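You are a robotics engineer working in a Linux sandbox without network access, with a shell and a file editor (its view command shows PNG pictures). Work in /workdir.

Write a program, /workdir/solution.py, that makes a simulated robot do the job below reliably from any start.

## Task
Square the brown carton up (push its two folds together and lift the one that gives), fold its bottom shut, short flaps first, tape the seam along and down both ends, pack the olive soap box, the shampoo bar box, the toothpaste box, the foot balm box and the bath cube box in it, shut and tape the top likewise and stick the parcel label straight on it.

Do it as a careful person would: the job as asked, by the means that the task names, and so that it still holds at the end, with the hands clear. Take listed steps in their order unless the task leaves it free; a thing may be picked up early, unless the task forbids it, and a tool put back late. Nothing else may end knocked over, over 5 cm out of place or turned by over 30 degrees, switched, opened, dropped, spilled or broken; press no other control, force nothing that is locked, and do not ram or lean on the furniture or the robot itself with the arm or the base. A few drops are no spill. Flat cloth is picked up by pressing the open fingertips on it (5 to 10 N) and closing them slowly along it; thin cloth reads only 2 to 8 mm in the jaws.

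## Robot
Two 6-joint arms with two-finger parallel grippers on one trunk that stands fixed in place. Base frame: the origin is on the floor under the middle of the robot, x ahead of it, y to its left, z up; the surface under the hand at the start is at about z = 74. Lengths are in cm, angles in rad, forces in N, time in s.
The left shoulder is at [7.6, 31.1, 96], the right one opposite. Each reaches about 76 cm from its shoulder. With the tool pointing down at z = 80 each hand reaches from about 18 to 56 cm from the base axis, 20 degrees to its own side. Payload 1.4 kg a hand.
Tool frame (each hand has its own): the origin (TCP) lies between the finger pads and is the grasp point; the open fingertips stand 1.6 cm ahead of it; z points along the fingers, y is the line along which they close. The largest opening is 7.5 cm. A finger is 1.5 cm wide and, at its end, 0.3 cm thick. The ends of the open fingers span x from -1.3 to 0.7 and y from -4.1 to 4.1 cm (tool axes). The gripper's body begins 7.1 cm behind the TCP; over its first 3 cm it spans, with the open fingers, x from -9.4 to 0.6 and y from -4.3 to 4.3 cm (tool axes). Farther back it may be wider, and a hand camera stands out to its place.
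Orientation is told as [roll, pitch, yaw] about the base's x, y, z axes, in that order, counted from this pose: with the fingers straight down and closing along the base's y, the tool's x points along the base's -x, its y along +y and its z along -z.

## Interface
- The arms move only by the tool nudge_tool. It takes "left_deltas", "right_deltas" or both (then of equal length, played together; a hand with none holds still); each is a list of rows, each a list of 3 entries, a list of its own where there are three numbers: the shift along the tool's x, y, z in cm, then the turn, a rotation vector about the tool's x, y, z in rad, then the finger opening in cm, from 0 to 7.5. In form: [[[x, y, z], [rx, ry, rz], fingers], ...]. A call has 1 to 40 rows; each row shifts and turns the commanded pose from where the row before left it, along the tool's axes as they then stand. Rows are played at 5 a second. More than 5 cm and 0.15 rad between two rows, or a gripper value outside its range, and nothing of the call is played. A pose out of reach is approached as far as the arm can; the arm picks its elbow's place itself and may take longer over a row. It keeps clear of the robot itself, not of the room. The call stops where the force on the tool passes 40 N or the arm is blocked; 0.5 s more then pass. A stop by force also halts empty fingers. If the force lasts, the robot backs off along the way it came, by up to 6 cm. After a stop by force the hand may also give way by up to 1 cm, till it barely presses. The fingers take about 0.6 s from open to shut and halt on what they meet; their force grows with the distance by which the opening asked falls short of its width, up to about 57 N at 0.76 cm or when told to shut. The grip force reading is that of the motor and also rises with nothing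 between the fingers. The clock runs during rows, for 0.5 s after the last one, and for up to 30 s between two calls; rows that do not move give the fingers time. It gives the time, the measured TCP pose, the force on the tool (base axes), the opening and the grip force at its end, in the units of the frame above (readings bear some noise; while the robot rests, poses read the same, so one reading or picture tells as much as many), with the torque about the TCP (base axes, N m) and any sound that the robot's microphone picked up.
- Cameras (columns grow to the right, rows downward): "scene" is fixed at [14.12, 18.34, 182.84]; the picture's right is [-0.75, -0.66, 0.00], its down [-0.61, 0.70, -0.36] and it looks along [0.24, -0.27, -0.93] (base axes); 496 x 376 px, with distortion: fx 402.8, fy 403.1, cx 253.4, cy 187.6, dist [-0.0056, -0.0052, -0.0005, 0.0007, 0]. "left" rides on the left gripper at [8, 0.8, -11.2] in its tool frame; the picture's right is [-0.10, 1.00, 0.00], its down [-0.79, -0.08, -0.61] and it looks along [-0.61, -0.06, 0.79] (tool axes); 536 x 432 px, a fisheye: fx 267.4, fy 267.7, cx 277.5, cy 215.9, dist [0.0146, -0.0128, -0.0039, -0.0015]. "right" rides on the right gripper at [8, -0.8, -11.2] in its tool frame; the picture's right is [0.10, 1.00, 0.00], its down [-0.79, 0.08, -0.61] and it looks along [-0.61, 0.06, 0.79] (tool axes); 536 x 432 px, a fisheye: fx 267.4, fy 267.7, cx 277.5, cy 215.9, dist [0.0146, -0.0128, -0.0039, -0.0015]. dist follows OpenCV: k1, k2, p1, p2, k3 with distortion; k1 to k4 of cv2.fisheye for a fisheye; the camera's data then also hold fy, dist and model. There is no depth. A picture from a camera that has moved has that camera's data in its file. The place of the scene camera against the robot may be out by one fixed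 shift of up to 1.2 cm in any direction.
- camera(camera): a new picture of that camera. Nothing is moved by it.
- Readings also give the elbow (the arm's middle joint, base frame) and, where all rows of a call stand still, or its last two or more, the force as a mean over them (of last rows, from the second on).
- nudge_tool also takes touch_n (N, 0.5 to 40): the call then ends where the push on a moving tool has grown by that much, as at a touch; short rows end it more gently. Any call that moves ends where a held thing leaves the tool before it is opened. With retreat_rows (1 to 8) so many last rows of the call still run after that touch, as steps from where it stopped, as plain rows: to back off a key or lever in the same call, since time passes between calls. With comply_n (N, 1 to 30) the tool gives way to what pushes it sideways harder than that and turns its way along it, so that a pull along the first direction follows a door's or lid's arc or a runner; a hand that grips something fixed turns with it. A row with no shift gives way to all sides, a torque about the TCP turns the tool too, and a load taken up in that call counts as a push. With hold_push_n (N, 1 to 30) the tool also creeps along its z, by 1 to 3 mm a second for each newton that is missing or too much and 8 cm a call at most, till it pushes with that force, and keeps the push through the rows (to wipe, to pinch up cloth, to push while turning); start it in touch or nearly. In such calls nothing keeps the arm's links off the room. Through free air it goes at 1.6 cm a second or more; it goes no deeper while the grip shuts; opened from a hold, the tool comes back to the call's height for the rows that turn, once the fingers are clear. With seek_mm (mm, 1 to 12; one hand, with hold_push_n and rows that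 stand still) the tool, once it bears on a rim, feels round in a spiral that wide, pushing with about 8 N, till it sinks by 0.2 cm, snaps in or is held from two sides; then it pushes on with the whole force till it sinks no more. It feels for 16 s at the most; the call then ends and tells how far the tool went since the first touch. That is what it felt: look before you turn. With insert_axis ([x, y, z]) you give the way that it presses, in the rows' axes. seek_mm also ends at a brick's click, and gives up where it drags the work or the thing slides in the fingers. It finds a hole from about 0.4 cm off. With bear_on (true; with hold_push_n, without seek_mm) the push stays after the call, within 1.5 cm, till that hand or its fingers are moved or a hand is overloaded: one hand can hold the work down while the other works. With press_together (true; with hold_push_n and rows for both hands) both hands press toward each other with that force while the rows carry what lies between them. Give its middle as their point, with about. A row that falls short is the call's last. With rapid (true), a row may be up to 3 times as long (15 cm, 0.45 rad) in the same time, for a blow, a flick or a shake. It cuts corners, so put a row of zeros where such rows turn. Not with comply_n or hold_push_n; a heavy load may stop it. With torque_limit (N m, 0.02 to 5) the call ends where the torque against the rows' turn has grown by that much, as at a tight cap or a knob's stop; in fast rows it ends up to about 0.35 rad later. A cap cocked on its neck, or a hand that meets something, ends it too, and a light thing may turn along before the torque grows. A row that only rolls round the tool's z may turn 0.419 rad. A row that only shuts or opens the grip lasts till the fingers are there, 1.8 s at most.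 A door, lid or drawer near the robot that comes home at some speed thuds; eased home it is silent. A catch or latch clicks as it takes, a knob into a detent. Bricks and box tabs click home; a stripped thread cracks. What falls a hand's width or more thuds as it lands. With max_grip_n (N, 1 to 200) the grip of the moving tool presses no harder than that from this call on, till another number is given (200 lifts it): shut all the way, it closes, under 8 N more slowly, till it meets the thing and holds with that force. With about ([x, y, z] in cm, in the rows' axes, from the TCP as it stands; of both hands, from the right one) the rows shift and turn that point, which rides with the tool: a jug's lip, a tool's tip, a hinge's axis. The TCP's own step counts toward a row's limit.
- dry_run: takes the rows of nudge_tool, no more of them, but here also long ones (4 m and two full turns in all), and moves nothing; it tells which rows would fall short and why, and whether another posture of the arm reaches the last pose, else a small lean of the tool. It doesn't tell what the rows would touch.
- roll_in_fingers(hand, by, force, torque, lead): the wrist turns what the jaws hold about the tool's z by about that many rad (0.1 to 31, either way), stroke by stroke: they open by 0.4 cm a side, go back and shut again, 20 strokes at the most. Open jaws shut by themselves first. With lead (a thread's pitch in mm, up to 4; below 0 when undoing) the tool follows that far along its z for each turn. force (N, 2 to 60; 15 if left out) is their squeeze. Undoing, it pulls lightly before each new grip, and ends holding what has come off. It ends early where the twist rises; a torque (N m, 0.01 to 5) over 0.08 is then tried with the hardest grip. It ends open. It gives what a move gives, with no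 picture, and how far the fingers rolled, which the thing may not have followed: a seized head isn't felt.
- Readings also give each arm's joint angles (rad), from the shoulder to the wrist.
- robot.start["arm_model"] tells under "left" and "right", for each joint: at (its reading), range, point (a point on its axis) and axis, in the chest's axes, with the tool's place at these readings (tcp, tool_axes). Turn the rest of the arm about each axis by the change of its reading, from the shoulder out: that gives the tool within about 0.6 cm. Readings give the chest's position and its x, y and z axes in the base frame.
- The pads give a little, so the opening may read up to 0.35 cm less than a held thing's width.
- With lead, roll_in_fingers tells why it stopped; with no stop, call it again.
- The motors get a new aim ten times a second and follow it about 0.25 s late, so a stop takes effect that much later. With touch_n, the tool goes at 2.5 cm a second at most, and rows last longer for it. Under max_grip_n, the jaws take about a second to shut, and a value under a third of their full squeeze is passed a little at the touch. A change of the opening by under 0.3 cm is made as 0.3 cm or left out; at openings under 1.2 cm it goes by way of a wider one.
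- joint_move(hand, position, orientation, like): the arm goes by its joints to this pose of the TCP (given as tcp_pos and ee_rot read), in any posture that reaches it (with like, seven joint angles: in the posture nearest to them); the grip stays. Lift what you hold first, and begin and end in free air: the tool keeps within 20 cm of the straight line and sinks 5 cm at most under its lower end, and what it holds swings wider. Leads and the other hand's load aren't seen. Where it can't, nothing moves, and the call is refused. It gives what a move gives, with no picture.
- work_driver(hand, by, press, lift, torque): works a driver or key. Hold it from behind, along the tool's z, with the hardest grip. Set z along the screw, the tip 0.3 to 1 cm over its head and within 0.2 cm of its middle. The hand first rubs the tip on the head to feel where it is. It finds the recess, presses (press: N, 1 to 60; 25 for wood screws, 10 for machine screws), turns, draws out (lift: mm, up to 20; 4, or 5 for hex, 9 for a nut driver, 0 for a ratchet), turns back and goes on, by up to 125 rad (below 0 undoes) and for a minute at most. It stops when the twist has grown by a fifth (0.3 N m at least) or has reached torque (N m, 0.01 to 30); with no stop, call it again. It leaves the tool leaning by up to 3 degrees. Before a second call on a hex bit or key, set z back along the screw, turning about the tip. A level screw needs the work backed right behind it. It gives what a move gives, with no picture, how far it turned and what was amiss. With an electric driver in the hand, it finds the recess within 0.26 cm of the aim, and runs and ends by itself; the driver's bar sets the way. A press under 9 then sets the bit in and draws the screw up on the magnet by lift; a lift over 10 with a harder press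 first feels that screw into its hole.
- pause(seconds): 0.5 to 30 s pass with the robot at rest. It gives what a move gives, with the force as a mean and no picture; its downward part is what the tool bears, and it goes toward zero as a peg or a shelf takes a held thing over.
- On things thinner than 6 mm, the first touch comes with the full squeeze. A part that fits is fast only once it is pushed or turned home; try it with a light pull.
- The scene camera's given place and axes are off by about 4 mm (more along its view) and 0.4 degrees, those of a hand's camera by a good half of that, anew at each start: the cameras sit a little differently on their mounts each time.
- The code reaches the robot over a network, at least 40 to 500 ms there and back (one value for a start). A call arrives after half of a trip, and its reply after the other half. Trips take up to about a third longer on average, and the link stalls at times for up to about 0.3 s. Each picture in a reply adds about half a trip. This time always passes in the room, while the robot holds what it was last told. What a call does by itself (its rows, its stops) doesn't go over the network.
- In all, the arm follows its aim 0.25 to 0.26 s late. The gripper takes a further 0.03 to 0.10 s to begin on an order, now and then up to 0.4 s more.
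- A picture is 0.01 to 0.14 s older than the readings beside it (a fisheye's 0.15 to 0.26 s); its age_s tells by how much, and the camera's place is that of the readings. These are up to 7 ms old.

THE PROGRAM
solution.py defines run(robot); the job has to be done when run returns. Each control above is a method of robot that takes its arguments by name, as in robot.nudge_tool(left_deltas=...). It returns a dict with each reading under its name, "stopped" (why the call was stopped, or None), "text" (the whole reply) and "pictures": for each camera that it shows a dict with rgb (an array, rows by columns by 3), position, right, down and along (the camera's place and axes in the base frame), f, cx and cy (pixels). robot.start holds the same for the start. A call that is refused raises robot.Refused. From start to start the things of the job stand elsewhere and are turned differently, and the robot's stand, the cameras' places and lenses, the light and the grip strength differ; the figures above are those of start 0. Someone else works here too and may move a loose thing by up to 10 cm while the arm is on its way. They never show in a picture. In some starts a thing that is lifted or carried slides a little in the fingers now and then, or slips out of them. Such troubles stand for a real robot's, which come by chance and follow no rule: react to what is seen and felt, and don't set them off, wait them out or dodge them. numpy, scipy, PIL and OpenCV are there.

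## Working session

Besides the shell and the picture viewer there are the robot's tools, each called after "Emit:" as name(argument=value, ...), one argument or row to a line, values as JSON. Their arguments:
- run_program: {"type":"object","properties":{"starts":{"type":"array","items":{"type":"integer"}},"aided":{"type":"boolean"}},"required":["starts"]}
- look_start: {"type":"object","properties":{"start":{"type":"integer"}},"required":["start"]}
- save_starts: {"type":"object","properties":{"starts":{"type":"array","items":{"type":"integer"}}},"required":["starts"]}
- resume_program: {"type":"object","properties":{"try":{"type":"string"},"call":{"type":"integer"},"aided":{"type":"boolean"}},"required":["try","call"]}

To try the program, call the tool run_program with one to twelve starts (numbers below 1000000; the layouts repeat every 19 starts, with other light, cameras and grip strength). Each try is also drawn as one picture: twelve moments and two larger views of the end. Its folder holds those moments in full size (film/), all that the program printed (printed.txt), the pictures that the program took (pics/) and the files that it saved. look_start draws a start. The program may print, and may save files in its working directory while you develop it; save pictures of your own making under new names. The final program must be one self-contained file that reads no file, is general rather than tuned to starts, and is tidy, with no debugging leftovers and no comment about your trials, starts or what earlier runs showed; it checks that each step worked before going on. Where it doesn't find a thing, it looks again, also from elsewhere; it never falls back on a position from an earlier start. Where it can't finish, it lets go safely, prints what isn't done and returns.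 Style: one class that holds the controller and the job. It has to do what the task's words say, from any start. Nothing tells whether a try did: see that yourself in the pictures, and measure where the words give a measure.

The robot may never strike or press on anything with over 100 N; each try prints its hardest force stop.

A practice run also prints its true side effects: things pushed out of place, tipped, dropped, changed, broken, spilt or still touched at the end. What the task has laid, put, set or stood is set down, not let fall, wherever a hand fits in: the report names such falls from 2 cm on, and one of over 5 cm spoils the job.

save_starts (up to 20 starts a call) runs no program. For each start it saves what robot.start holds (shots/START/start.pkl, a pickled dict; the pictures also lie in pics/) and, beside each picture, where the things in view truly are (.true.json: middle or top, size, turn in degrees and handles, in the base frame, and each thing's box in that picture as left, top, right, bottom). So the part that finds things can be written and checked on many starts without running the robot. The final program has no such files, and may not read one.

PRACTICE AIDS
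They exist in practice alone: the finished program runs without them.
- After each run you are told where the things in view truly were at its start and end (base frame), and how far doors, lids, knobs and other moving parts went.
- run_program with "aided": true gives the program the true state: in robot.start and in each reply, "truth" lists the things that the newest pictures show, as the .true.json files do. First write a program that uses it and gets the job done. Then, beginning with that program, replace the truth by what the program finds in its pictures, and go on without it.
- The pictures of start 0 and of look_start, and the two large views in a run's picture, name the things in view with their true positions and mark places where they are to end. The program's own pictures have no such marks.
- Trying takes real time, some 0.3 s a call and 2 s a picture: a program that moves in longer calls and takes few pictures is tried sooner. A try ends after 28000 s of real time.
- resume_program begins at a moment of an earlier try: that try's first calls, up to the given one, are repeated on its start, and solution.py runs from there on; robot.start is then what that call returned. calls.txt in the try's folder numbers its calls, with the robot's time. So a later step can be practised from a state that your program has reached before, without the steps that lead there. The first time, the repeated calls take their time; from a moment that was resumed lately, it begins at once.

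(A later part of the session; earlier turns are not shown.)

```bash
cd /workdir && cat src/f_flaps.py
```

```text
    # ---------------------------------------------------------------- shutting and taping

    def at_flap(self, k, posture, bent, push=0.0, off=0.0, along=0.0, outward=0.0):
        """The aim that has the shut fingertips on the outside of a flap that is bent in so far."""
        spin, lean, sweep = posture
        crease, out = side_of(self.carton, k)
        flap = flap_of(self.carton, k, bent).R
        lean = min(lean, np.interp(bent, [10, 90], [80, 25]) if k % 2 else 171 - bent)
        R = tilted(spin, lean, sweep * np.interp(bent, [60, 130], [1, 0.3]), -out)
        radius = np.interp(bent, [30, 90], [6.7, 5.7]) if k % 2 else 6.3
        edge = TIP + np.array([0.75, 0.3, 0.0]) * np.clip(-5 * flap[:, 0] @ R, -1, 1)
        spot = crease + radius * flap[:, 2] + (0.2 + off) * flap[:, 0] + along * self.seam()[1]
        return fingertip(spot, R, 0.0, outward * flap[:, 2] - push * flap[:, 0], edge)

    def on_flap(self, hand, k):
        """Where the fingertips are about a flap's crease (angle, distance), and how they push across and along it."""
        crease, out = side_of(self.carton, k)
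        off, force = self.point(hand, self.aim[hand].at) - crease, self.felt(hand, self.aim[hand].at)
        bent = np.degrees(np.arctan2(-off @ out, off[2]))
        flap = flap_of(self.carton, k, bent).R
        return bent, off @ flap[:, 2], -force @ flap[:, 0], force @ flap[:, 2]

    def folding(self, angles):
        """Flaps that go through these angles, for each side its own, as obstacles that give way to the fingertips."""
        ways = [[flap_of(self.carton, k, bent) for bent in way] for k, way in angles.items()]
        return [Block(np.array([[flap.centre - 2.0 * flap.R[:, 0]] for flap in way]),
                      np.array([flap.R for flap in way]), way[0].half) for way in ways]

    def shut_short_flaps(self, **last):
        """Pushes the short flaps in and creases them, each hand to its last angle."""
        tube, sides = self.carton, self.ends(self.carton)

        def way(hand, count):
            return np.minimum(np.linspace(0, max(last.values()), count), last[hand])

        def plan(hand, *posture):
            return [self.at_flap(sides[hand], posture, 0, 0, 3.0),
                    *(self.at_flap(sides[hand], posture, bent, 4.5) for bent in way(hand, 6))]

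        self.blocks["short flaps"] = self.folding({sides[hand]: [0, *way(hand, 6)] for hand in SIDE})
        try:
            chosen = self.choose_pair(plan, FLAP_POSTURES, "fold the short flaps", ("carton", "walls", *BOXES),
                                      need=1.0, enough=2.0, count=20)
        finally:
            self.note(tube)

        def both(steps):
            return {hand: [self.at_flap(sides[hand], chosen[hand], *step) for step in steps(hand)] for hand in SIDE}

        self.approach(**both(lambda hand: [(0, 0, 3.0)]))
        self.move(**both(lambda hand: [(bent, min(4.5, bent / 5)) for bent in way(hand, 12)]), step=1.3)
        self.dbg("pushed", *SIDE)  #dbg
        for hand in SIDE:
            bent, far = self.on_flap(hand, sides[hand])[:2]
            if bent < last[hand] - 25 or not 3.5 < far < 8.5:
                raise Trouble("a short flap does not go in")
        self.wait(10)
        self.move(**both(lambda hand: [(last[hand] - back, 0, off) for back, off in
                                       ((12, 0), (30, 0), (45, 0), (58, 0), (60, 2))]), step=2.0)
        flaps = {sides[hand]: 0.75 * (last[hand] - 25) for hand in SIDE}
        self.note(tube._replace(flaps=tuple(flaps.get(k, 0) for k in range(4))))

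    def pin_short_flap(self):
        """Presses the right short flap onto the boxes, hard enough to hold the carton still. Gives the way back."""
        top, d, across = self.seam()

        def plan(_, *posture):
            return [fingertip(top + along * d - 2.3 * across + z * UP, tilted(*posture, d), 0.0, -push * UP)
                    for along, z, push in ((-13, 6, 0), (-8.6, 4, 0), (-8.6, 0, 8), (-8.6, -1.2, 22))]

        self.blocks["long flaps"] += [flap_of(self.carton, self.ends(self.carton, 1)["left"], bent) for bent in (25, 50, 70, 90)]
        options = choices(graded(range(0, 360, 15)), graded(range(-20, 21, 10), 10, 100), graded(range(-20, 21, 10), 0, 50))
        aims = plan("right", *self.choose(["right"], plan, options, "hold the short flap down",
                                          ignore=("carton", "walls", "short flaps", *BOXES), enough=1.5)[1])
        self.approach(right=aims[0])
        self.move(right=aims[1:], step=1.5)
        self.dbg("pinned", "right")  #dbg
        if not -4.0 < self.point("right")[2] - top[2] < 0.2:
            raise Trouble("the short flap is not under the fingertips")
        return aims[1::-1]

    def slipperiness(self, hand, k, along, posture):
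        """How readily the fingertips slide on a long flap that they push, for the way the arm gives."""
        aim, flap = self.at_flap(k, posture, 15, 0, 0, along), flap_of(self.carton, k, 15).R
        levers = joint_torques(self.arms[hand], self.solved(hand, [aim])[0][0], aim.p + aim.R @ aim.at, flap[:, [2, 0]])
        give = levers.T @ (levers / STIFFNESS[:, None])
        steadiness = np.linalg.eigvalsh(np.linalg.pinv(give) + 1.25 * np.array([[0, 1], [1, 0]]))[0]
        return max(1.8 - steadiness, 0) + 5 * abs(give[0, 1])

    def fold_down(self, hands, alongs):
        """Pushes these hands' long flaps down and holds them, in steps from wherever the fingertips have got to.
        Gives the hands' ways back."""
        sides = self.ends(self.carton, 1)
        steps = [(0, 0, 3.0), (0, 0, 0), *((bent, 8.5, 0) for bent in (18, 36, 54, 72)), (90, 16, 0)]

        def aims(hand, option, *part):
            return [self.at_flap(sides[hand], option[1], *step[:3], option[0], *step[3:]) for step in part]

        def plan(hand, *option):
            return aims(hand, option, *steps)

        self.blocks["long flaps"] = self.folding({sides[hand]: [step[0] for step in steps] for hand in hands})
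        postures = choices(graded(range(0, 360, 20)), graded(range(40, 81, 10)), graded(range(-60, 61, 15), 0, 150))
        options = {hand: sorted((cost + self.slipperiness(hand, sides[hand], *option), option)
                                for cost, option in choices(alongs, postures)) for hand in hands}
        rules = dict(ignore=("carton", "walls", "short flaps", *BOXES), enough=2.0)
        try:
            if len(hands) == 2:
                chosen = self.choose_pair(plan, options, "fold the long flaps", need=1.0, count=30, **rules)
            else:
                chosen = dict([self.choose(hands, plan, options[hands[0]], "fold a long flap", **rules)])
        finally:
            self.note(self.carton)
        print("      slip", [F(self.slipperiness(h, sides[h], *o), 2) for h, o in chosen.items()])  #dbg
        (self.approach if len(hands) == 2 else self.travel)(**{hand: plan(hand, *chosen[hand])[0] for hand in hands})
        self.move(**{hand: aims(hand, chosen[hand], steps[1]) for hand in hands}, step=1.5)
        for _ in range(16):
            state = {hand: self.on_flap(hand, sides[hand]) for hand in hands}
            print("      flap", self.robot.n, *[F(s) for s in state.values()], self.truth(quiet=True) and self.flap_angles())  #dbg
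            least = min(bent for bent, *_ in state.values())
            if least > 74 or not all(3.0 < far < 8.8 for _, far, *_ in state.values()):
                break
            self.move(**{hand: aims(hand, chosen[hand], (least + 12, np.clip(push, 1, 11), 0, np.clip(outward, -2, 2)))
                         for hand, (_, _, push, outward) in state.items()}, step=1.5)
        ways = {hand: aims(hand, chosen[hand], (max(least - 8, 0), 2, 0), (max(least - 30, 0), 0, 0), (max(least - 40, 0), 0, 2))
                for hand in hands}
        for push in (16, 8) if least > 74 else ():
            if self.move(**{hand: aims(hand, chosen[hand], (90, 0.6 * push, 0), (90, push, 0)) for hand in hands}, step=1.5):
                break
        self.dbg("pushed", *hands)  #dbg
        state = {sides[hand]: self.on_flap(hand, sides[hand]) for hand in hands}
        down = [k for k, (bent, far, *_) in state.items() if 76 < bent < 108 and 3.0 < far < 8.8]
        flaps = [90 if down and not k % 2 else bent for k, bent in enumerate(self.carton.flaps)]
        for k in state:
            flaps[k] = 90 if k in down else max(flaps[k], 0.75 * (least - 25))
        self.note(self.carton._replace(flaps=tuple(flaps)))
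        if len(down) < len(hands):
            self.move(**ways, step=1.5)
            raise Trouble("a long flap does not go down")
        return ways

    def let_flaps_up(self):
        """Takes the long flaps that were held down to have sprung back."""
        self.note(self.carton._replace(flaps=tuple(min(bent, 50) if k % 2 else bent
                                                   for k, bent in enumerate(self.carton.flaps))))

    def shut_long_flaps(self):
        """Pushes the long flaps in. One that is part way in goes first and holds the carton for the other; so does
        the far one where a short flap stands up and has to be held down for it."""
        tube, sides = self.carton, self.ends(self.carton, 1)
        first = max(SIDE, key=lambda hand: tube.flaps[sides[hand]])
        beside = graded((-5, -3.5, -2), -5, 5)
        if tube.flaps[sides[first]] > 30:
            ways = self.fold_down([first], beside)
            ways.update(self.fold_down([OTHER[first]], beside))
        elif tube.shut:
            away = self.pin_short_flap()
            ways = self.fold_down(["left"], beside[:2])
            self.move(right=away, step=2.5)
            ways.update(self.fold_down(["right"], beside))
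        else:
            ways = self.fold_down(list(SIDE), graded((0,)))
        self.wait(2)
        self.move(**ways, step=2.0)
        self.let_flaps_up()

    def seam(self):
        """The middle of the shut carton's top, the way along the seam toward the left, and the way across it."""
        d = self.carton.R[:, 0] * np.sign(self.carton.R[1, 0])
        return self.carton.centre + (HINGE[1] + CARD / 2) * UP, d, np.cross(d, UP)

    def hold_seam(self):
        """Presses both long flaps down with the left hand's two fingers."""
        top, d, _ = self.seam()

        def plan(hand, slant):
            return [fingertip(top + 7.5 * d + z * UP, leaning(-d, slant, d), gap, -push * UP, np.array([0.4, 0.0, 1.6]))
                    for z, gap, push in ((9, 7.5, 0), (4.5, 7.5, 0), (2.8, 6.6, 8), (0.1, 5.6, 16))]

        option = self.choose(["left"], plan, choices(graded(range(0, 51, 10), 30, 40)), "hold the flaps down",
                             ignore=CARTON)[1]
        aims = plan("left", *option)
        self.approach(left=aims[0], ignore=("carton",))
        self.creased = False
        self.move(left=aims[1:], step=1.2, rest=2)
        if abs(self.point("left", aims[-1].at)[2] - top[2]) > 1.4:
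            raise Trouble("the long flaps are not flat under the fingers")
        self.note(self.carton._replace(flaps=(90, 90, 90, 90)))

    def roller(self, along, height, lean, forward=0.0, down=0.0, aside=0.0):
        """The aim that has the gun's roller there at the seam, its handle leaning forward, with that push."""
        top, d, across = self.seam()
        R = turned(d, 3.5) @ turned(across, -lean) @ np.column_stack([-UP, -d, -across])
        spot = top + along * d + height * UP + (aside + self.roller_offset) * across
        return self.gun_aim(spot - R @ GUN_ROLLER, R)._replace(push=forward * d - down * UP)

    def roll(self, *steps, step=1.5):
        """Takes the roller through these steps. Gives where it is then read: along the seam and over the top."""
        self.move(right=[self.roller(*s) for s in steps], step=step, turn=0.08)
        self.dbg_roller(steps[-1])  #dbg
        top, d, _ = self.seam()
        off = self.point("right", self.aim["right"].at) - top
        return off @ d, off[2]

    def roll_along(self, steps):
        """Takes the roller along the top, step by step, and back a little where no tape is heard to come off.
        Gives its height at the end."""
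        k, silent, spare = 0, 0, 2
        while k < len(steps):
            z = self.roll(steps[k])[1]
            if abs(z - steps[k][1]) > 1.5:
                raise Trouble("the roller does not stay on the carton's top")
            k, silent = k + 1, 0 if "rip" in self.last["text"] else silent + 1
            if silent == 3 and spare:
                k, silent, spare = max(k - 4, 0), -2, spare - 1
        return z

    def aim_roller(self):
        """Looks along the held seam with the left hand's camera, and makes up for how far the roller hangs beside it."""
        top, d, across = self.seam()
        view, aside = self.look("left"), np.arange(-6, 6.01, 0.1)

        def rows(image, middles):
            return sampled(image, project(view, np.array(middles)[:, None] + aside[:, None] * across))

        tape = rows(view.tint @ unit(TINTS["tape"]), [top - 8 * d + z * UP for z in np.arange(3.0, 6.1, 0.5)]) > 0.62
        middles = [aside[row].mean() for row in tape if 38 < row.sum() < 62]
        light = rows(view.light, [top + along * d for along in range(-6, 1)]).mean(0)
        seam = aside[np.argmin(light - ndimage.median_filter(light, 15) + 0.02 * aside ** 2)]
        read = (self.point("right", self.aim["right"].at) - top) @ across
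        print("      roller", F(tape.sum(1), 0), F(middles), "seam", F([seam, read, (light - ndimage.median_filter(light, 15)).min()], 2))  #dbg
        if len(middles) > 1:
            self.roller_offset = np.clip(seam + read - np.median(middles), -3, 3)

    def side_hold(self):
        """Aims for the left hand to press on the carton's top from the side, out of the gun's way."""
        top, d, across = self.seam()

        def plan(hand, along, spin, lean, sweep):
            R = tilted(spin, lean, sweep, -across)
            return [fingertip(top + along * d + 6.3 * across + z * UP, R, 0.0, -push * UP)
                    for z, push in ((3, 0), (0, 16))]

        later = self.solved("right", [self.roller(*s) for s in ((-2, 1.2, -5), (4, 1.2, 20), (10, 1.2, 42),
                                                                (13, -6, 50), (19, -6, 35))])[0]
        options = choices(graded((-3, 0, 3), 0, 20), graded(range(0, 360, 45)), graded(range(0, 46, 15), 30, 100),
                          graded(range(-45, 46, 15), 0, 100))
        found = self.ranked("left", plan, options, (*CARTON, "arm"), count=60)
        if not found:
            raise Trouble("there is no way to hold the carton for the tape")
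        return max(found, key=lambda f: f[0] + min(2.5, self.arms_apart(
            "right", later, self.solved("left", f[2])[0][1], None, 0.0).min()))[2]

    def tape(self):
        """Lays one strip up the right end, along the seam and down the left end, and pulls it off there."""
        d = self.seam()[1]
        end, leg = LONG + CARD + 1.2, 7.0
        self.roller_offset = 0.0
        steady = self.side_hold()
        self.travel(right=self.roller(-end - 3.5, 4, 8))
        self.hold_seam()
        self.dbg("hold", "left")  #dbg
        self.roll((-8, 4, -5), step=2.5)
        self.wait(0.5)
        self.aim_roller()
        _, level = self.roll((-8, 3.5, -5, 0, 0, -5.5), (-8, 1.2, -5, 0, 3, -5.5))
        if not -0.2 < level < 2.6:
            raise Trouble("the roller does not find the carton's top")
        self.roll((-8, level + 2, -5, 0, 0, -5.5), (-end - 3.5, level + 2, 6), (-end - 3.5, level - leg, -5), step=2.0)
        wall, _ = self.roll((-end, level - leg, -5), (-end, level - leg, -5, 4.5))
        if abs(wall + end) > 2.5:
            raise Trouble("the roller does not find the carton's end")
        _, z = self.roll((wall, level - leg, -5, 7), (wall, level - 3.3, -5, 7, -1))
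        self.roll((wall, 2 * level - 5.3 - z, -5, 6.5, -1))
        wall = max(wall, self.roll((wall, level - 2, -5, 0.8))[0] + 0.25)
        for over in (0.7, 1.4, 2.1):
            along, z = self.roll((wall, level + over, -5, 0.5, -0.5), (wall + 1.9 + over / 2, level + over, -5, 0, -0.5))
            if along > wall + 1.6 and self.roll((along, level, -5, 0.5, 2), (along, level, -5, 0.8, 9))[1] > level - 1.2:
                break
            self.roll((wall - 1, level - 2, -5))
        else:
            raise Trouble("the roller does not get onto the carton")
        self.roll_along([(along, level, -5, 1.2, 11) for along in wall + np.linspace(3.5, 9.5, 5)])
        self.move(left=self.shifted("left", 3 * UP + 1 * d))
        self.travel(left=steady[0]._replace(gap=0.0))
        self.move(left=steady[1], step=1.2)
        self.dbg("steady", "left")  #dbg
        far = wall + 2 * end
        leans, presses = (-1, 4, 10, 17, 25, 33, 42, 50), (11, 11, 11, 10.5, 10, 9.5, 9, 7.5)
        level = self.roll_along([(along, level, lean, 1.2, press)
                                 for along, lean, press in zip(np.linspace(wall + 11, far - 4, 8), leans, presses)])
        for along in np.arange(far - 2.4, far + 3.5, 0.8):
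            wall, z = self.roll((along, level, 50, 1, 7))
            if z < level - 1.2:
                break
        else:
            raise Trouble("the roller does not get off the carton")
        self.roll((wall, z, 50), (wall, level - 2.6, 50))
        wall, _ = self.roll((wall - 1.5, level - 2.6, 50, -3, 0.8))
        self.roll((wall, level - 2.4, 50, -5, 0.8), (wall, level - leg - 0.6, 50, -5, 1))
        self.roll((wall, level - leg, 50), (wall + 1.5, level - leg, 40))
        for out in (3, 5, 7, 9, 11):
            self.roll((wall + out, level - leg + 0.3 * out, 30))
            if "snap" in self.last["text"]:
                break
        self.move(left=steady[0])

    def taped(self):
        """Whether tape shows along the whole seam and down both ends."""
        above = self.see_carton(*part_shut(self.carton))
        top, d, across = self.seam()

        def shows(view, stations):
            points = np.array(stations)[:, None] + np.linspace(-2, 2, 9)[:, None] * across
            tan = sampled(view.tint @ unit(TINTS["tape"]), project(view, points))
            print("      tape", F((tan > 0.62).sum(1), 0), F(np.sort(tan, 1)[:, -4], 2))  #dbg
            return bool(np.all((tan > 0.62).sum(1) >= 4))

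        if not shows(above, [top + along * d for along in range(-10, 11, 2)]):
            return False
        for hand, side in SIDE.items():
            edge = top + side * (LONG + CARD) * d
            if any(self.look_at(hand, edge - 4 * UP, far, face=side * d) for far in (24, 20, 28)):
                if not shows(self.look(hand), [edge - down * UP for down in (1.5, 2.5, 3.5)]):
                    return False
            self.park(hand)
        return True
```

```bash
cd /workdir && cat src/g_boxes.py src/y_job.py
```

```text
    # ---------------------------------------------------------------- the boxes

    @staticmethod
    def box_grip(box, quarter, pitch, offset, twist=0.0):
        """The tool's pose at a box, and the box's width between the fingers."""
        x = turned(UP, 90 * quarter) @ box.R[:, 0]
        R = turned(UP, twist) @ leaning(x, pitch, x)
        spot = box.centre + offset * x + (box.half[2] - 0.3) * UP
        return Aim(spot, R, 7.5), 2 * box.half[1 - quarter % 2]

    @staticmethod
    def before(aim, share):
        """An aim on the way to a grip, from which the hand's camera sees the box."""
        return aim._replace(p=aim.p + share * (2.5 * UP - 5.5 * aim.R[:, 2]))

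    @staticmethod
    def as_load(box, aim):
        r = box.half.min()
        spread = [np.linspace(r - half, half - r, int(half / r + 0.99)) for half in box.half]
        centres = (box.centre + np.array(list(itertools.product(*spread))) @ box.R.T - aim.p) @ aim.R
        return Load(np.column_stack([centres, np.full(len(centres), r + 0.2)]), (box.centre - aim.p) @ aim.R, 0.7)

    def box_grips(self, name, hand, loosely=False):
        """The ways in which a hand can take a box, the best first; loosely, also near its end or askew."""
        box = self.blocks[name][0]

        def plan(_, *option):
            aim, past = (self.box_grip(box, *option[:3], times * option[3])[0] for times in (1, 2))
            return [self.before(aim, 1.0), self.before(aim, 0.5), past, aim, aim._replace(p=aim.p + 6 * UP)]

        spare = min(box.half[0] - 1.6, 2.6)
        offsets, twists = (-spare, 0, spare), (0,)
        if loosely:
            offsets += (min(box.half[0] - 1.1, 4.0), -min(box.half[0] - 1.1, 4.0))
            twists += (-15, 15) + (-24, 24) * int(box.half[1] < 2)
        options = choices(graded((0, 1, 2, 3) if box.half[0] < 3 else (0, 2)), graded(range(-55, 21, 5), -20, 200),
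                          graded(offsets, 0, 10), graded(twists, 0, 25))
        return self.ranked(hand, plan, options, (name,), need=0.2, enough=1.0, count=8 if loosely else len(options))

    def pick(self, hand, name, grip):
        """Takes a box and lifts it. One that stays askew in the fingers is first turned straight on the table."""
        aim = self.box_grip(self.blocks[name][0], *grip)[0]
        self.travel(**{hand: self.before(aim, 1.0)}, rest=2)
        self.confirm(name, hand)
        if self.sizes[name] != BOXES[name]:
            raise Trouble(f"the {name} stands on edge")
        box = self.blocks[name][0]
        aim, width = self.box_grip(box, *grip)
        self.move(**{hand: [self.before(aim, 0.6), aim]}, step=2.0)
        self.come_down(hand)
        self.fingers(hand, 0.0, rest=5, max_grip_n=14)
        if grip[3] and self.opening(hand) > width + 0.2:
            self.move(**{hand: self.box_grip(box, *grip[:3], 2 * grip[3])[0]._replace(gap=0.0)}, rest=1)
            self.fingers(hand, 7.5)
            self.move(**{hand: aim}, rest=1)
            self.fingers(hand, 0.0, rest=5)
        self.dbg("picked " + name, hand)  #dbg
        if not -0.8 < self.opening(hand) - width < 0.6:
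            raise Trouble(f"the {name} is not in the fingers")
        self.held[hand], self.carrying[hand] = self.as_load(box, self.box_grip(box, *grip[:3])[0]), (name, grip)
        del self.blocks[name]
        out = max(17.5 - corners([box])[:, 0].min(), 0) * AHEAD
        self.move(**{hand: [self.shifted(hand, out + z * UP) for z in (0.7, 6)]}, step=2.0)

    def let_go(self, hand, name, box, gap):
        self.held[hand] = self.carrying[hand] = None
        self.fingers(hand, gap)
        self.blocks[name], self.poses[name] = [box], np.array([*box.centre[:2], bearing(box.R[:, 0])])

    def pack(self, name):
        """Sets a box down at its place in the carton, leaning so that the hand keeps to the carton's middle."""
        hand, box = "left", self.blocks[name][0]
        along, side, inner, roll, height = PLACES[name]
        _, d, across = self.seam()
        floor = np.array([*self.carton.centre[:2], TABLE + 2 * CARD + height])

        def setting(grip, tilt, up, share=1.0, back=0.0):
            aim, width = self.box_grip(box, *grip[:3])
            lying = turned(UP, bearing(d) - bearing(box.R[:, 0]) - 90 * grip[0])
            turn = turned(d, -side * roll * share) @ turned(across, tilt) @ lying
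            low = ((corners([box]) - box.centre) @ turn[2]).min()
            aside = side * (inner + width / 2) * across
            centre = floor + (along - back) * d + share * aside * np.cos(np.radians(1.6 * roll)) + (up - low) * UP
            flat = Block(floor + along * d + aside + box.half[2] * UP, lying @ box.R, box.half)
            return Aim(centre + turn @ (aim.p - box.centre), turn @ aim.R, width + 1.1), flat

        def plan(_, grip, tilt, back):
            return [setting(grip, tilt, *step)[0] for step in
                    ((0.1,), (2, 1, back), (4.5, 1, back), (7.5, 0.75, back), (10.5, 0.5, back), (19.3 - height, 0.3, back))]

        grips = [(-score, option) for score, option, _ in self.box_grips(name, hand) if min(along, option[2]) < 0]
        options = choices(grips, graded((-8, -4, 0, 4, 8, 12), 0, 40), graded((0, -0.8), 0, 10))
        option = self.choose([hand], plan, options, "pack the " + name, ignore=("carton", *BOXES), need=-0.5, enough=3)[1]
        aims = plan(hand, *option)
        print("      clear", [self.nearest(hand, a) for a in aims], "tcp", F([(aims[0].p - floor) @ v for v in (d, across, UP)]))  #dbg
        self.pick(hand, name, option[0])
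        carried = [aim._replace(gap=0.0) for aim in aims]
        self.approach(left=carried[-1])
        for k in (4, 3, 2, 1, 0):
            self.move(left=carried[k], step=2.0)
            high = self.pose(hand)[0][2] - aims[k].p[2]
            if high > 1.6:
                break
        self.dbg("set " + name, hand)  #dbg
        if high > 1.6 and self.pose(hand)[0][2] - aims[0].p[2] > 2.4 + 0.3 * self.tries:
            self.move(left=carried[min(k + 2, 5):], step=2.0)
            raise Trouble(f"the {name} does not go down into the carton")
        if high > 1.0:
            self.move(left=self.shifted(hand, (high - 0.5) * UP))
        self.let_go(hand, name, setting(*option[:2], 0)[1], aims[0].gap)
        self.move(left=[self.shifted(hand, 2.5 * UP), *aims[3:]])

    def contents(self):
        """What shows in the open carton: tint and light on a grid over its floor."""
        view = self.see_carton()
        top, d, across = self.seam()
        along, aside = np.meshgrid(np.arange(-10.5, 10.6, 0.5), np.arange(-7.0, 7.1, 0.5))
        pixels = project(view, top - 7 * UP + along[..., None] * d + aside[..., None] * across)
        return np.stack([sampled(layer, pixels) for layer in (view.tint[..., 0], view.tint[..., 1], 0.4 * view.light)], -1)

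    def put_aside(self, hand, name):
        """Sets a box down in a free spot: beside the site with the left hand, or within that hand's reach."""
        box = level_block(*self.poses[name][:2], TABLE + BOXES[name][2] / 2, BOXES[name], self.poses[name][2])
        edge = self.site_edge()

        def lying(spot, turn):
            return level_block(*spot[:2], box.centre[2], BOXES[name], bearing(spot - SHOULDERS["left"]) + turn)

        def cost(spot, turn):
            points, margin = outline([lying(spot, turn)], 3.0), self.table_margin([spot[:2]]) - box.half[0]
            if hand == "left" and points[:, 1].min() < edge + 2 or margin < 3:
                return np.inf
            far = {each: np.linalg.norm((spot - SHOULDERS[each])[:2]) for each in SIDE}
            return (max(6 - self.room(points, (name,)), 0) ** 2 / 9 + abs(turn) / 60 + max(6 - margin, 0) / 3
                    + (abs(far["left"] - 42) if hand == "left" else max(far.values()) - 45) / 12)

        def setting(grip, spot, turn, half):
            aim, flat = self.box_grip(box, *grip[:3])[0], lying(spot, turn + half - 90 * (grip[0] % 2))
            return Aim(flat.centre + flat.R @ box.R.T @ (aim.p - box.centre), flat.R @ box.R.T @ aim.R, 7.5), flat

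        def plan(_, grip, place, half):
            aim = setting(grip, *place, half)[0]
            return [aim, aim._replace(p=aim.p + 6 * UP)]

        if self.held[hand]:
            grips = [(0.0, self.carrying[hand][1])]
        else:
            grips = [(-score, option) for score, option, _ in self.box_grips(name, hand, loosely=True)]
        places = sorted(((cost(spot, turn), (tuple(spot), turn)) for spot in self.spots for turn in (0, -30, 30, -60, 60)))
        options = choices(grips, [place for place in places[:60] if place[0] < 8], graded((0, 180)))
        with self.unloaded(hand):
            option = self.choose([hand], plan, options, "move the " + name, ignore=(name,), need=0.3, enough=1.0)[1]
        if not self.held[hand]:
            self.pick(hand, name, option[0])
        down, over = plan(hand, *option)
        self.travel(**{hand: over._replace(gap=0.0)})
        self.move(**{hand: down._replace(gap=0.0)}, step=2.0)
        self.let_go(hand, name, setting(option[0], *option[1], option[2])[1], 7.5)
        self.move(**{hand: over})
        self.dbg_thing(name, self.poses[name])  #dbg

    # ---------------------------------------------------------------- the job

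    def withdraw(self):
        """Sets down what the hands carry, lets go of all else and takes the hands away."""
        def back_off(hand, *shifts):
            for by in shifts:
                with contextlib.suppress(Trouble):
                    return self.move(**{hand: self.shifted(hand, by)}, step=1.5)

        for hand in SIDE:
            if self.carrying[hand] and self.carrying[hand][0] == "carton":
                self.carrying[hand] = None
                back_off(hand, -3.0 * UP)
            if self.carrying[hand] and self.carrying[hand][0] != "label" and self.opening(hand) < 1.2:
                self.held[hand] = self.carrying[hand] = None
        for hand in sorted(SIDE, key=lambda hand: not self.carrying[hand]):
            self.take_up(hand, reset=False)
            if self.carrying[hand]:
                back_off(hand, 10 * UP, 6 * UP, 3 * UP)
            elif not self.is_parked(hand):
                self.fingers(hand, min(self.opening(hand) + 2.5, 7.5) if self.opening(hand) > 0.1 else 0.0)
                back_off(hand, 2 * UP - 4 * self.aim[hand].R[:, 2], 5 * UP, 4 * UP + 3 * AHEAD)
        self.park(*(hand for hand in SIDE if not self.carrying[hand]))
        for hand in SIDE:
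            if self.carrying[hand] and self.carrying[hand][0] == "gun":
                self.lay_gun(self.poses["gun"])
            elif self.carrying[hand] and self.carrying[hand][0] in BOXES:
                self.park(hand)
                view = self.look("scene")
                for name in set(BOXES) - {*self.packed, self.carrying[hand][0]}:
                    self.find(name, view)
                self.put_aside(hand, self.carrying[hand][0])
        self.park()

    def look_over(self):
        """Finds the carton and the loose things anew."""
        if self.table is None:
            return
        if self.carton.shear < 10:
            self.locate("flat")
            view = self.look("scene")
        else:
            standing = self.carton.R[2, 2] > 0.5 and (max(self.carton.flaps) > 0 or self.packed)
            view = self.see_carton(*part_shut(self.carton) if standing else tumbled(self.carton))
        for name in ("gun", *BOXES):
            if name not in self.packed and not (name in self.blocks and self.refine(name, view, self.poses[name])):
                self.locate(name, view)

    def make_room(self):
        """Takes the gun and the boxes out of the carton's way."""
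        self.ready_gun()
        self.clear_site(wait=True)
        self.place_flat()
        self.clear_site()

    def open_carton(self):
        """Squares the carton up and stands it on the site with its bottom flaps on top."""
        for _ in range(8):
            tube, (place, yaw) = self.carton, self.site("fold")
            if tube.R[2, 2] > 0.5:
                if abs(tube.shear - 90) < 4:
                    return
                self.shear_square(place, yaw)
            elif tube.shear > 22:
                self.stand_up(place, yaw + 12)
            else:
                if self.tries:
                    self.make_room()
                self.place_flat()
                self.square_up()
            self.see_carton(tube)
        raise Trouble("the carton does not stay square")

    def bring_to(self, name):
        for _ in range(4):
            if self.is_at(name):
                return
            tube = self.carton
            self.swing_round(*self.site(name))
            self.see_carton(tube)

    def fold_shut(self):
        """Folds the flaps at the upper end, the short ones first."""
        self.let_flaps_up()
        if max(self.carton.flaps[1::2]) < 20:
            self.bring_to("fold")
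            most = min(152 + 4 * self.tries, 160)
            self.shut_short_flaps(left=most, right=108 if self.carton.shut else most)
            self.see_carton()
            self.bring_to("tape")
        self.shut_long_flaps()
        self.see_carton(*part_shut(self.carton))
        self.creased = True

    def tape_shut(self):
        """Tapes the seam at the upper end."""
        if not self.creased:
            if min(self.carton.flaps) > 80 and self.taped():
                return
            self.fold_shut()
        self.locate("gun")
        self.ready_gun()
        self.take_gun()
        self.tape()
        self.park("left")
        self.lay_gun(self.poses["gun"])
        if not self.taped():
            self.let_flaps_up()
            raise Trouble("the tape does not lie along the seam and down both ends")

    def turn_over(self):
        """Stands the carton on its taped bottom."""
        if not self.carton.shut:
            self.note(self.carton._replace(R=self.carton.R * [1, -1, -1], shear=90.0, shut=True, flaps=(0, 0, 0, 0)))
        for _ in range(5):
            if self.carton.R[2, 2] > 0.5:
                return
            if self.carton.R[2, 2] < -0.5:
                self.tip_over()
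            else:
                self.stand_up(*self.site("pack"))
            self.see_carton(*tumbled(self.carton))
        raise Trouble("the carton does not come to stand on its bottom")

    def pack_box(self, name):
        """Packs a box, and sees that it lies in the carton."""
        self.clear_site()
        self.bring_to("pack")
        before, mishap = self.contents(), None
        try:
            try:
                self.pack(name)
            except NoWay:
                self.fetch(name)
                self.pack(name)
        except Trouble as trouble:
            mishap = trouble
            self.withdraw()
        changed = ndimage.binary_opening(np.linalg.norm(self.contents() - before, axis=-1) > 0.2, iterations=2)
        print("   changed", changed.sum() / 4)  #dbg
        if changed.sum() < 30 and (mishap or self.find(name, self.look("scene"))):
            raise mishap or Trouble(f"the {name} is not in the carton")
        self.packed.append(name)
        self.dbg_packed()  #dbg

    def stick_label(self):
        """Sticks the label on, and sees that it lies straight."""
        if self.carrying["right"] or not self.label_shows():
            if not self.carrying["right"]:
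                self.take_label()
            self.lay_label()
            if not self.label_shows():
                raise Trouble("the label is not on the carton")
        self.press_label()
        self.see_carton()
        if not self.label_shows():
            raise Trouble("the label does not stay on the carton")
        askew = abs(wrapped(self.poses["label"][2] - bearing(self.carton.R[:, 0]), 180))
        if askew > 8:
            print(f"The label has stuck {askew:.0f} degrees askew.")

    def attempt(self, step):
        """Does a step. After a trouble it lets go, looks again and takes the step up anew. Tells whether it is done."""
        for self.tries in range(5):
            try:
                if self.tries:
                    self.withdraw()
                    self.look_over()
                step()
                return True
            except (Trouble, self.robot.Refused) as trouble:
                self.dbg_trouble(trouble)  #dbg
                print(f"Trouble: {trouble}.")
        return False

    def steps(self):
        return [("find the things", self.survey), ("make room", self.make_room),
                ("square the carton up", self.open_carton), ("fold the bottom shut", self.fold_shut),
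                ("tape the bottom", self.tape_shut), ("turn the carton over", self.turn_over),
                *((f"pack the {name}", functools.partial(self.pack_box, name)) for name in PLACES),
                ("fold the top shut", self.fold_shut), ("tape the top", self.tape_shut),
                ("put the tape gun back", self.return_gun), ("stick the label on", self.stick_label)]

    def run(self):
        """Does the steps in their order; where one cannot be done, it leaves things safe and says what is left."""
        steps = self.steps()
        for k, (_, step) in enumerate(steps):
            if not self.attempt(step):
                self.attempt(self.withdraw)
                if self.gun_home is not None and step != self.return_gun:
                    self.attempt(self.return_gun)
                print("Not done: " + "; ".join(what for what, _ in steps[k:]) + ".")
                return
        print("The carton is packed, taped and labelled.")
```

```bash
cd /workdir && cat src/e_job.py
```

```text
    # ---------------------------------------------------------------- squaring and turning the carton

    @staticmethod
    def site(name):
        return np.array(SITES[name][:2]), SITES[name][2]

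    def is_at(self, name, cm=2.5, degrees=7):
        place, yaw = self.site(name)
        return (np.linalg.norm(self.carton.centre[:2] - place) < cm
                and abs(wrapped(bearing(self.carton.R[:, 0]) - yaw, 180)) < degrees)

    def note(self, tube):
        """Takes the carton to be there and in that shape."""
        self.carton, parts = tube, panels(tube)
        spread = (corners(parts) - tube.centre) @ tube.R
        low, high = spread.min(0), spread.max(0)
        self.blocks.update({"carton": [Block(tube.centre + tube.R @ (low + high) / 2, tube.R, (high - low) / 2)],
                            "walls": parts[:8], "short flaps": parts[8::2], "long flaps": parts[9::2]})

    def square_up(self):
        """Pushes the two folds together, lifts the right one and bends the walls up."""
        flat = self.carton
        u = flat.R[:, 0]
        v = np.cross(UP, u)
        fold = {hand: np.array([*(flat.centre - 19.5 * side * u)[:2], TABLE]) for hand, side in SIDE.items()}

        def prop(out, z=0.0, push=None, lean=30):
            return fingertip(fold["left"] - out * u + z * UP, leaning(u, lean, -v), 0.0, push)

        def lifter(out, z, push=None, lean=18):
            return fingertip(fold["right"] + out * u + z * UP, leaning(-u, lean, -v), 0.0, push)

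        def arc(angle, press, drive=3.0, radius=16.1):
            spoke = turned(v, -angle) @ u
            return lifter(radius * spoke @ u - 16.1, 0.3 + radius * spoke[2], drive * np.cross(spoke, v) - press * spoke)

        def bend(*steps):
            aims = [arc(*step) for step in steps]
            self.move(left=[prop(0, 0, max(-aim.push @ u, 2) * u - 1.5 * UP, np.interp(step[0], [55, 85], [30, 39]))
                            for step, aim in zip(steps, aims)], right=aims, step=1.5)

        def span():
            return np.linalg.norm(self.point("left") - self.point("right"))

        if min(self.rate("left", [prop(2.3)], ("table", *CARTON))[1], self.rate("right", [lifter(2.3, 0)], ("table", *CARTON))[1]) < 0:
            raise NoWay("there is no room for the hands at the carton's folds")
        self.approach(left=prop(2.5, 4), right=lifter(2.5, 4))
        for height, lean, force in ((0.72 - 0.1 * self.tries, 18, 24), (0.3, -12, 27), (0.85, 18, 27), (0.55, 18, 30), (0.0, -12, 30)):
            self.move(left=[prop(2.3, 0.5), prop(2.3, 0, -2 * UP)],
                      right=[lifter(2.3, 0.5, None, lean), lifter(2.3, 0, -2 * UP, lean)], step=1.5)
            self.dbg_tips("floor", fold, u)  #dbg
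            z = min(self.point("right")[2] - TABLE, 0.6) + height
            asked = z + 0.5
            for _ in range(3 if height else 0):
                self.move(right=lifter(2.3, asked, None, lean))
                error = self.point("right")[2] - TABLE - z
                if abs(error) < 0.08:
                    break
                asked -= error
            self.move(left=[prop(0, 0, -1.5 * UP), prop(0, 0, 6 * u - 1.5 * UP)],
                      right=[lifter(0, z, None, lean), lifter(0, z, -6 * u, lean)], step=0.8)
            apart = span()
            self.dbg_tips("met", fold, u)  #dbg
            if apart < 37.8:
                raise Trouble("a fingertip has missed the carton's fold")
            for hand in SIDE:
                fold[hand] += (self.point(hand) - fold[hand]) @ u * u
            self.move(left=[prop(0, 0, f * u - 1.5 * UP) for f in (12, force)],
                      right=[lifter(-0.2, z + h, -f * unit(39 * u + h * UP), lean) for f, h in ((12, 2), (force, 3.5))],
                      step=1.5, rest=2)
            self.dbg_tips("pop", fold, u)  #dbg
            bend((25, 16, 1.5), (40, 10, 2.5))
            print("   span", F([apart, span()]))  #dbg
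            if span() < apart - 5:
                raise Trouble("a fingertip has slipped off the carton's fold")
            if span() < apart - 1.2:
                break
            self.move(left=[prop(0, 0, 8 * u), prop(0, 0, 4 * u), prop(2, 1)],
                      right=[lifter(-0.3, 4, -8 * u), lifter(0, 0.6, -4 * u), lifter(2, 1.5)], step=1.5)
        else:
            raise Trouble("the carton does not open")
        bend((55, 8), (70, 8), (82, 8), (94, 8))
        self.wait(5)
        self.dbg("up")  #dbg
        bend((80, 4, 1.5), (65, 2, 0.5), (50, 0, 0), (40, 0, 0, 17.5))
        self.move(left=[prop(2, 0.5), prop(2.5, 4)], right=self.shifted("right", 4 * u + 3 * UP))
        centre = (fold["left"] + fold["right"]) / 2 + WIDE * (np.cos(np.radians(44)) - 1) * u
        self.note(on_table(flat._replace(centre=centre, shear=44.0)))

    def stand_up(self, place, yaw):
        """Takes the lying carton by the upper flap that is next to be shut, and stands it with that flap on top."""
        start, sag, ways = self.carton, 7.0, {}
        upper = 1 if start.R[2, 1] > 0 else 3
        axis = start.R[:, 2]
        hinge = np.cross(axis, UP)
        pivot = np.array([*start.centre[:2], TABLE]) + ((corners(panels(start)) - start.centre) @ axis).min() * axis

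        def carried(tilt, t=0.0, lift=0.0, swing=0.0, goal=place):
            raised = pivot + turned(hinge, tilt) @ (start.centre - pivot)
            R = turned(UP, t * swing) @ turned(hinge, tilt + (90 - tilt) * t) @ start.R
            return on_table(start._replace(centre=(1 - t) * raised + t * np.array([*goal, 0.0]), R=R), lift)

        def way(bend, swing, goal):
            stages = [(carried(share * (bend - sag)), share * sag) for share in (0, 0, 0.33, 0.67, 1)]
            stages += [(carried(bend - sag, t, lift, swing, goal), bent) for t, lift, bent in
                       ((0, 2.5, sag), *((t, 3.2, sag) for t in (0.2, 0.4, 0.6, 0.8)), (1, 2.2, sag), (1, 0, 2))]
            return [(side_of(tube, upper)[0], flap_of(tube, upper, -bent).R) for tube, bent in stages]

        def body_clears(along, sweep, bend, side):
            flap = flap_of(start, upper)
            R = flap.R @ turned(AHEAD, sweep) @ frame(-UP, [0, side, 0])
            return all(body_gap(Aim(flap.centre + flap.R @ [0, along, 1.4], turned(hinge, angle) @ R, 3.0), panels(start)[8:]) > 0.2
                       for angle in (0, bend))

        def plan(hand, grip, swing, goal):
            along, sweep, bend, side = grip
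            if (bend, swing, goal) not in ways:
                ways[bend, swing, goal] = way(bend, swing, goal)
            stages = ways[bend, swing, goal]
            gaps = [7.5, *(0.8 + 4.3 * np.sin(np.radians(share * bend)) for share in (1, 0.9, 0.55, 0.2)), *[0.0] * 7]
            aims = [Aim(crease + R @ [0, along, 5.3 + 0.1 * min(k, 4)],
                        stages[max(k, 4)][1] @ turned(AHEAD, sweep) @ frame(-UP, [0, side, 0]), gap)
                    for k, ((crease, R), gap) in enumerate(zip(stages, gaps))]
            return [aims[0]._replace(p=aims[0].p - 6 * aims[0].R[:, 2]), *aims, Aim(aims[-1].p + 4.5 * UP, aims[-1].R, 4.0)]

        swing = wrapped(yaw - bearing(start.R[:, 0]), 180)
        middle = (start.centre - side_of(start, upper)[0]) @ flap_of(start, upper).R[:, 1]
        goals = [(np.hypot(x, y) / 20, tuple(np.add(place, (x, y)))) for x, y in ((0, 0), (-3, 3), (-3, -3))
                 if not x or self.table_margin([np.add(place, (x, y))]) > 10]
        grips = [(cost, grip) for cost, grip in
                 choices(graded((-7, -3.5, 0, 3.5, 7), middle, 8), graded(range(-60, 61, 15), 0, 120),
                         graded((10, 20, 30, 40, 50), 10, 20), graded((1, -1))) if body_clears(*grip)]
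        options = choices(grips, graded((swing, swing / 2, swing - np.copysign(180, swing)), swing, 100), goals)
        hand, option = self.choose(SIDE, plan, options, "stand the carton up", ignore=CARTON)
        aims = plan(hand, *option)
        self.approach(**{hand: aims[0]})
        self.move(**{hand: aims[1]}, step=2.0)
        self.move(**{hand: aims[2]}, rest=1, max_grip_n=200)
        self.move(**{hand: aims[3:6]}, step=1.5)
        self.fingers(hand, 0.0, max_grip_n=40)
        self.dbg("gripped", hand)  #dbg
        if self.opening(hand) < 0.12:
            if start.shut and self.tries:
                self.note(start._replace(centre=start.centre + FLAP * axis, R=turned(start.R[:, 0], 180) @ start.R))
            raise Trouble("the carton's flap is not in the fingers")
        self.carrying[hand] = "carton", None
        self.move(**{hand: aims[6:-2]}, step=2.5, turn=0.09)
        self.dbg("turned", hand)  #dbg
        self.carrying[hand] = None
        self.move(**{hand: aims[-2]}, step=0.8)
        self.dbg("down", hand)  #dbg
        self.fingers(hand, 4.0)
        self.move(**{hand: aims[-1]}, step=2.0)
        self.note(carried(0, 1, 0, *option[-2:]))

    def ends(self, tube, first=0):
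        """Which of two facing sides of the carton each hand is to work on."""
        leftmost = max((first, first + 2), key=lambda k: side_of(tube, k)[0][1])
        return {"left": leftmost, "right": (leftmost + 2) % 4}

    def lead_by_flaps(self, short, *legs, alone=False):
        """Takes the standing carton through stages by two facing flaps, or by one alone, and rests between the legs."""
        start, stages = self.carton, [tube for leg in legs for tube in leg]
        sides = self.ends(stages[len(stages) // 2 - 1], 0 if short else 1)

        def grasp(grip, tube, gap, back=0.0):
            k, side, sweep, offset, bend = grip
            crease, (out, along, up) = side_of(tube, k)[0], flap_of(tube, k, -bend).R.T
            R = turned(along, 1.4 * back * (bend > 0)) @ turned(out, sweep) @ frame(-up, side * along)
            return Aim(crease + offset * along + 5.8 * up - bend * 0.1 * (gap > 0) * out + back * UP, R, gap)

        def plan(_, *grip):
            return [grasp(grip, start, 4.5, 4.8), grasp(grip, start, 4.5), *(grasp(grip, tube, 0.0) for tube in stages),
                    grasp(grip, stages[-1], 3.2), grasp(grip, stages[-1], 3.2, 4.8)]

        def grips(*ks):
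            holds = choices(graded(ks), graded((1, -1)), graded(range(-70, 71, 10), 0, 60),
                            graded((0,) if short else (-7, -3.5, 0, 3.5, 7), 0, 30))
            holds = [(cost, hold) for cost, hold in holds if body_gap(grasp((*hold, 0), start, 4.5), panels(start)) > -0.4]
            return [(cost, (*hold, bend)) for cost, (hold, bend) in choices(holds, graded(range(0, 21, 5), 0, 20))]

        what = "take the carton by its flaps"
        if alone:
            chosen = dict([self.choose(SIDE, plan, grips(*sides.values()), what, ignore=CARTON)])
        else:
            chosen = self.choose_pair(plan, {hand: grips(sides[hand]) for hand in SIDE}, what, CARTON)
        aims = {hand: iter(plan(hand, *grip)) for hand, grip in chosen.items()}

        def following(count):
            return {hand: list(itertools.islice(aims[hand], count)) for hand in aims}

        self.approach(**following(1))
        self.move(**following(1), step=2.0)
        self.move(**{hand: self.aim[hand]._replace(gap=0.0) for hand in aims}, rest=4, max_grip_n=45)
        self.dbg("gripped", *aims)  #dbg
        if min(self.opening(hand) for hand in aims) < 0.12:
            raise Trouble("the carton's flaps are not in the fingers")
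        for leg in legs:
            if not self.move(**following(len(leg)), step=2.0, turn=0.08):
                raise Trouble("the carton does not follow the hands")
            self.dbg("led", *aims)  #dbg
            if leg is not legs[-1]:
                self.wait(10)
        self.move(**following(1), rest=2)
        self.move(**following(1), step=2.0)
        self.note(stages[-1])

    def on_the_way(self, place, yaw, t, shear):
        """The standing carton, so far on its way to a place."""
        start = self.carton
        return start._replace(centre=(1 - t) * start.centre + t * np.array([*place, start.centre[2]]), shear=shear,
                              R=turned(UP, t * wrapped(yaw - bearing(start.R[:, 0]), 180)) @ start.R)

    def shear_square(self, place, yaw):
        """Bends the standing carton past square, so that it stays square, and sets it there."""
        shear = self.carton.shear
        most = 138 if shear < 90 else 65
        past = [self.on_the_way(place, yaw - 0.35 * (angle - 90), 1, angle) for angle in np.linspace(90, most, 3)]
        try:
            self.lead_by_flaps(True, [self.on_the_way(place, yaw, 0.5, (shear + 90) / 2), *past], past[1::-1])
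        except NoWay:
            self.swing_round(place, yaw)

    def swing_round(self, place, yaw):
        """Takes the standing carton to a place, or halfway where the arms reach no farther; if need be with one hand."""
        for alone, share in itertools.product((False, True), (1.0, 0.5)):
            with contextlib.suppress(NoWay):
                stages = [self.on_the_way(place, yaw, share * t, self.carton.shear) for t in (0.25, 0.5, 0.75, 1)]
                return self.lead_by_flaps(False, stages, alone=alone)
        raise NoWay("there is no way to take the carton by its flaps")

    def tip_over(self):
        """Lays the standing carton on its side: the left hand pushes, the right one stops its foot and lets it down."""
        _, d, n = self.seam()
        start = self.carton
        shift = next((far for far in range(4, 11) if self.table_margin([(start.centre + (far - 21) * n)[:2]]) > 5.5), 11)
        half, height = WIDE + CARD, 2 * HINGE[1] + FLAP + CARD / 2
        foot = np.array([*start.centre[:2], TABLE]) + (shift - half) * n

        def tipped(angle):
            turn = turned(d, -angle)
            return start._replace(centre=foot + turn @ (start.centre + shift * n - foot), R=turn @ start.R)

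        def stop(hand, spin, lean, sweep):
            R = tilted(spin, lean, sweep, n)
            return [fingertip(foot + along * n + z * UP, R, 0.0)
                    for along, z in ((-shift - 3.5, 4.0), (-shift - 2, 1.6), (-0.3, 1.6), (-4, 3.0))]

        def tip(hand, option, angle, off=0.0):
            spot = ((2 * half + 0.3 + off) * n + (height - 2.0) * UP if hand == "left" else
                    (2 * half - 4.5) * n + (height + 1.8 + off) * UP)
            return fingertip(foot + turned(d, -angle) @ spot, tilted(*option, -SIDE[hand] * n), 0.0)

        def plan(hand, *option):
            return [tip(hand, option, angle, 1.5) for angle in
                    ((0, 20, 35, 50, 50, 50) if hand == "left" else (20, 20, 35, 50, 70, 90))]

        options = choices(graded(range(0, 360, 30)), graded(range(20, 71, 10), 50, 80), graded(range(-45, 46, 15), 0, 90))
        self.blocks["walls"] = [panels(tipped(17))[k] for k in range(12)]
        stopping = stop("right", *self.choose(["right"], lambda *o: stop(*o)[2:], options, "stop the carton's foot",
                                              ignore=("carton", "short flaps", "long flaps"), need=-0.5, enough=0.5)[1])
        self.note(start)
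        chosen = self.choose_pair(plan, options, "tip the carton", CARTON, count=20)

        def both(*angles):
            return {hand: [tip(hand, chosen[hand], angle) for angle in angles] for hand in SIDE}

        self.approach(left=tip("left", chosen["left"], 0, 3.0), right=stopping[0])
        self.move(right=stopping[1:3], step=1.2)
        self.dbg("slid", "right")  #dbg
        self.move(left=both(0, 7, 14, 19)["left"], step=1.0)
        self.dbg("tilted", *SIDE)  #dbg
        self.note(tipped(19))
        self.move(right=stopping[3], step=2.0)
        self.travel(right=tip("right", chosen["right"], 19, 2.0), ignore=("carton",))
        self.move(**both(*range(22, 51, 7)), step=1.2)
        self.dbg("over", *SIDE)  #dbg
        self.move(right=both(58, 66, 74, 82, 90)["right"], step=1.2)
        self.dbg("down", *SIDE)  #dbg
        self.note(on_table(tipped(90)))
        self.move(left=self.shifted("left", 4 * UP + 2 * n), right=self.shifted("right", 3 * UP - 1.5 * n))
```

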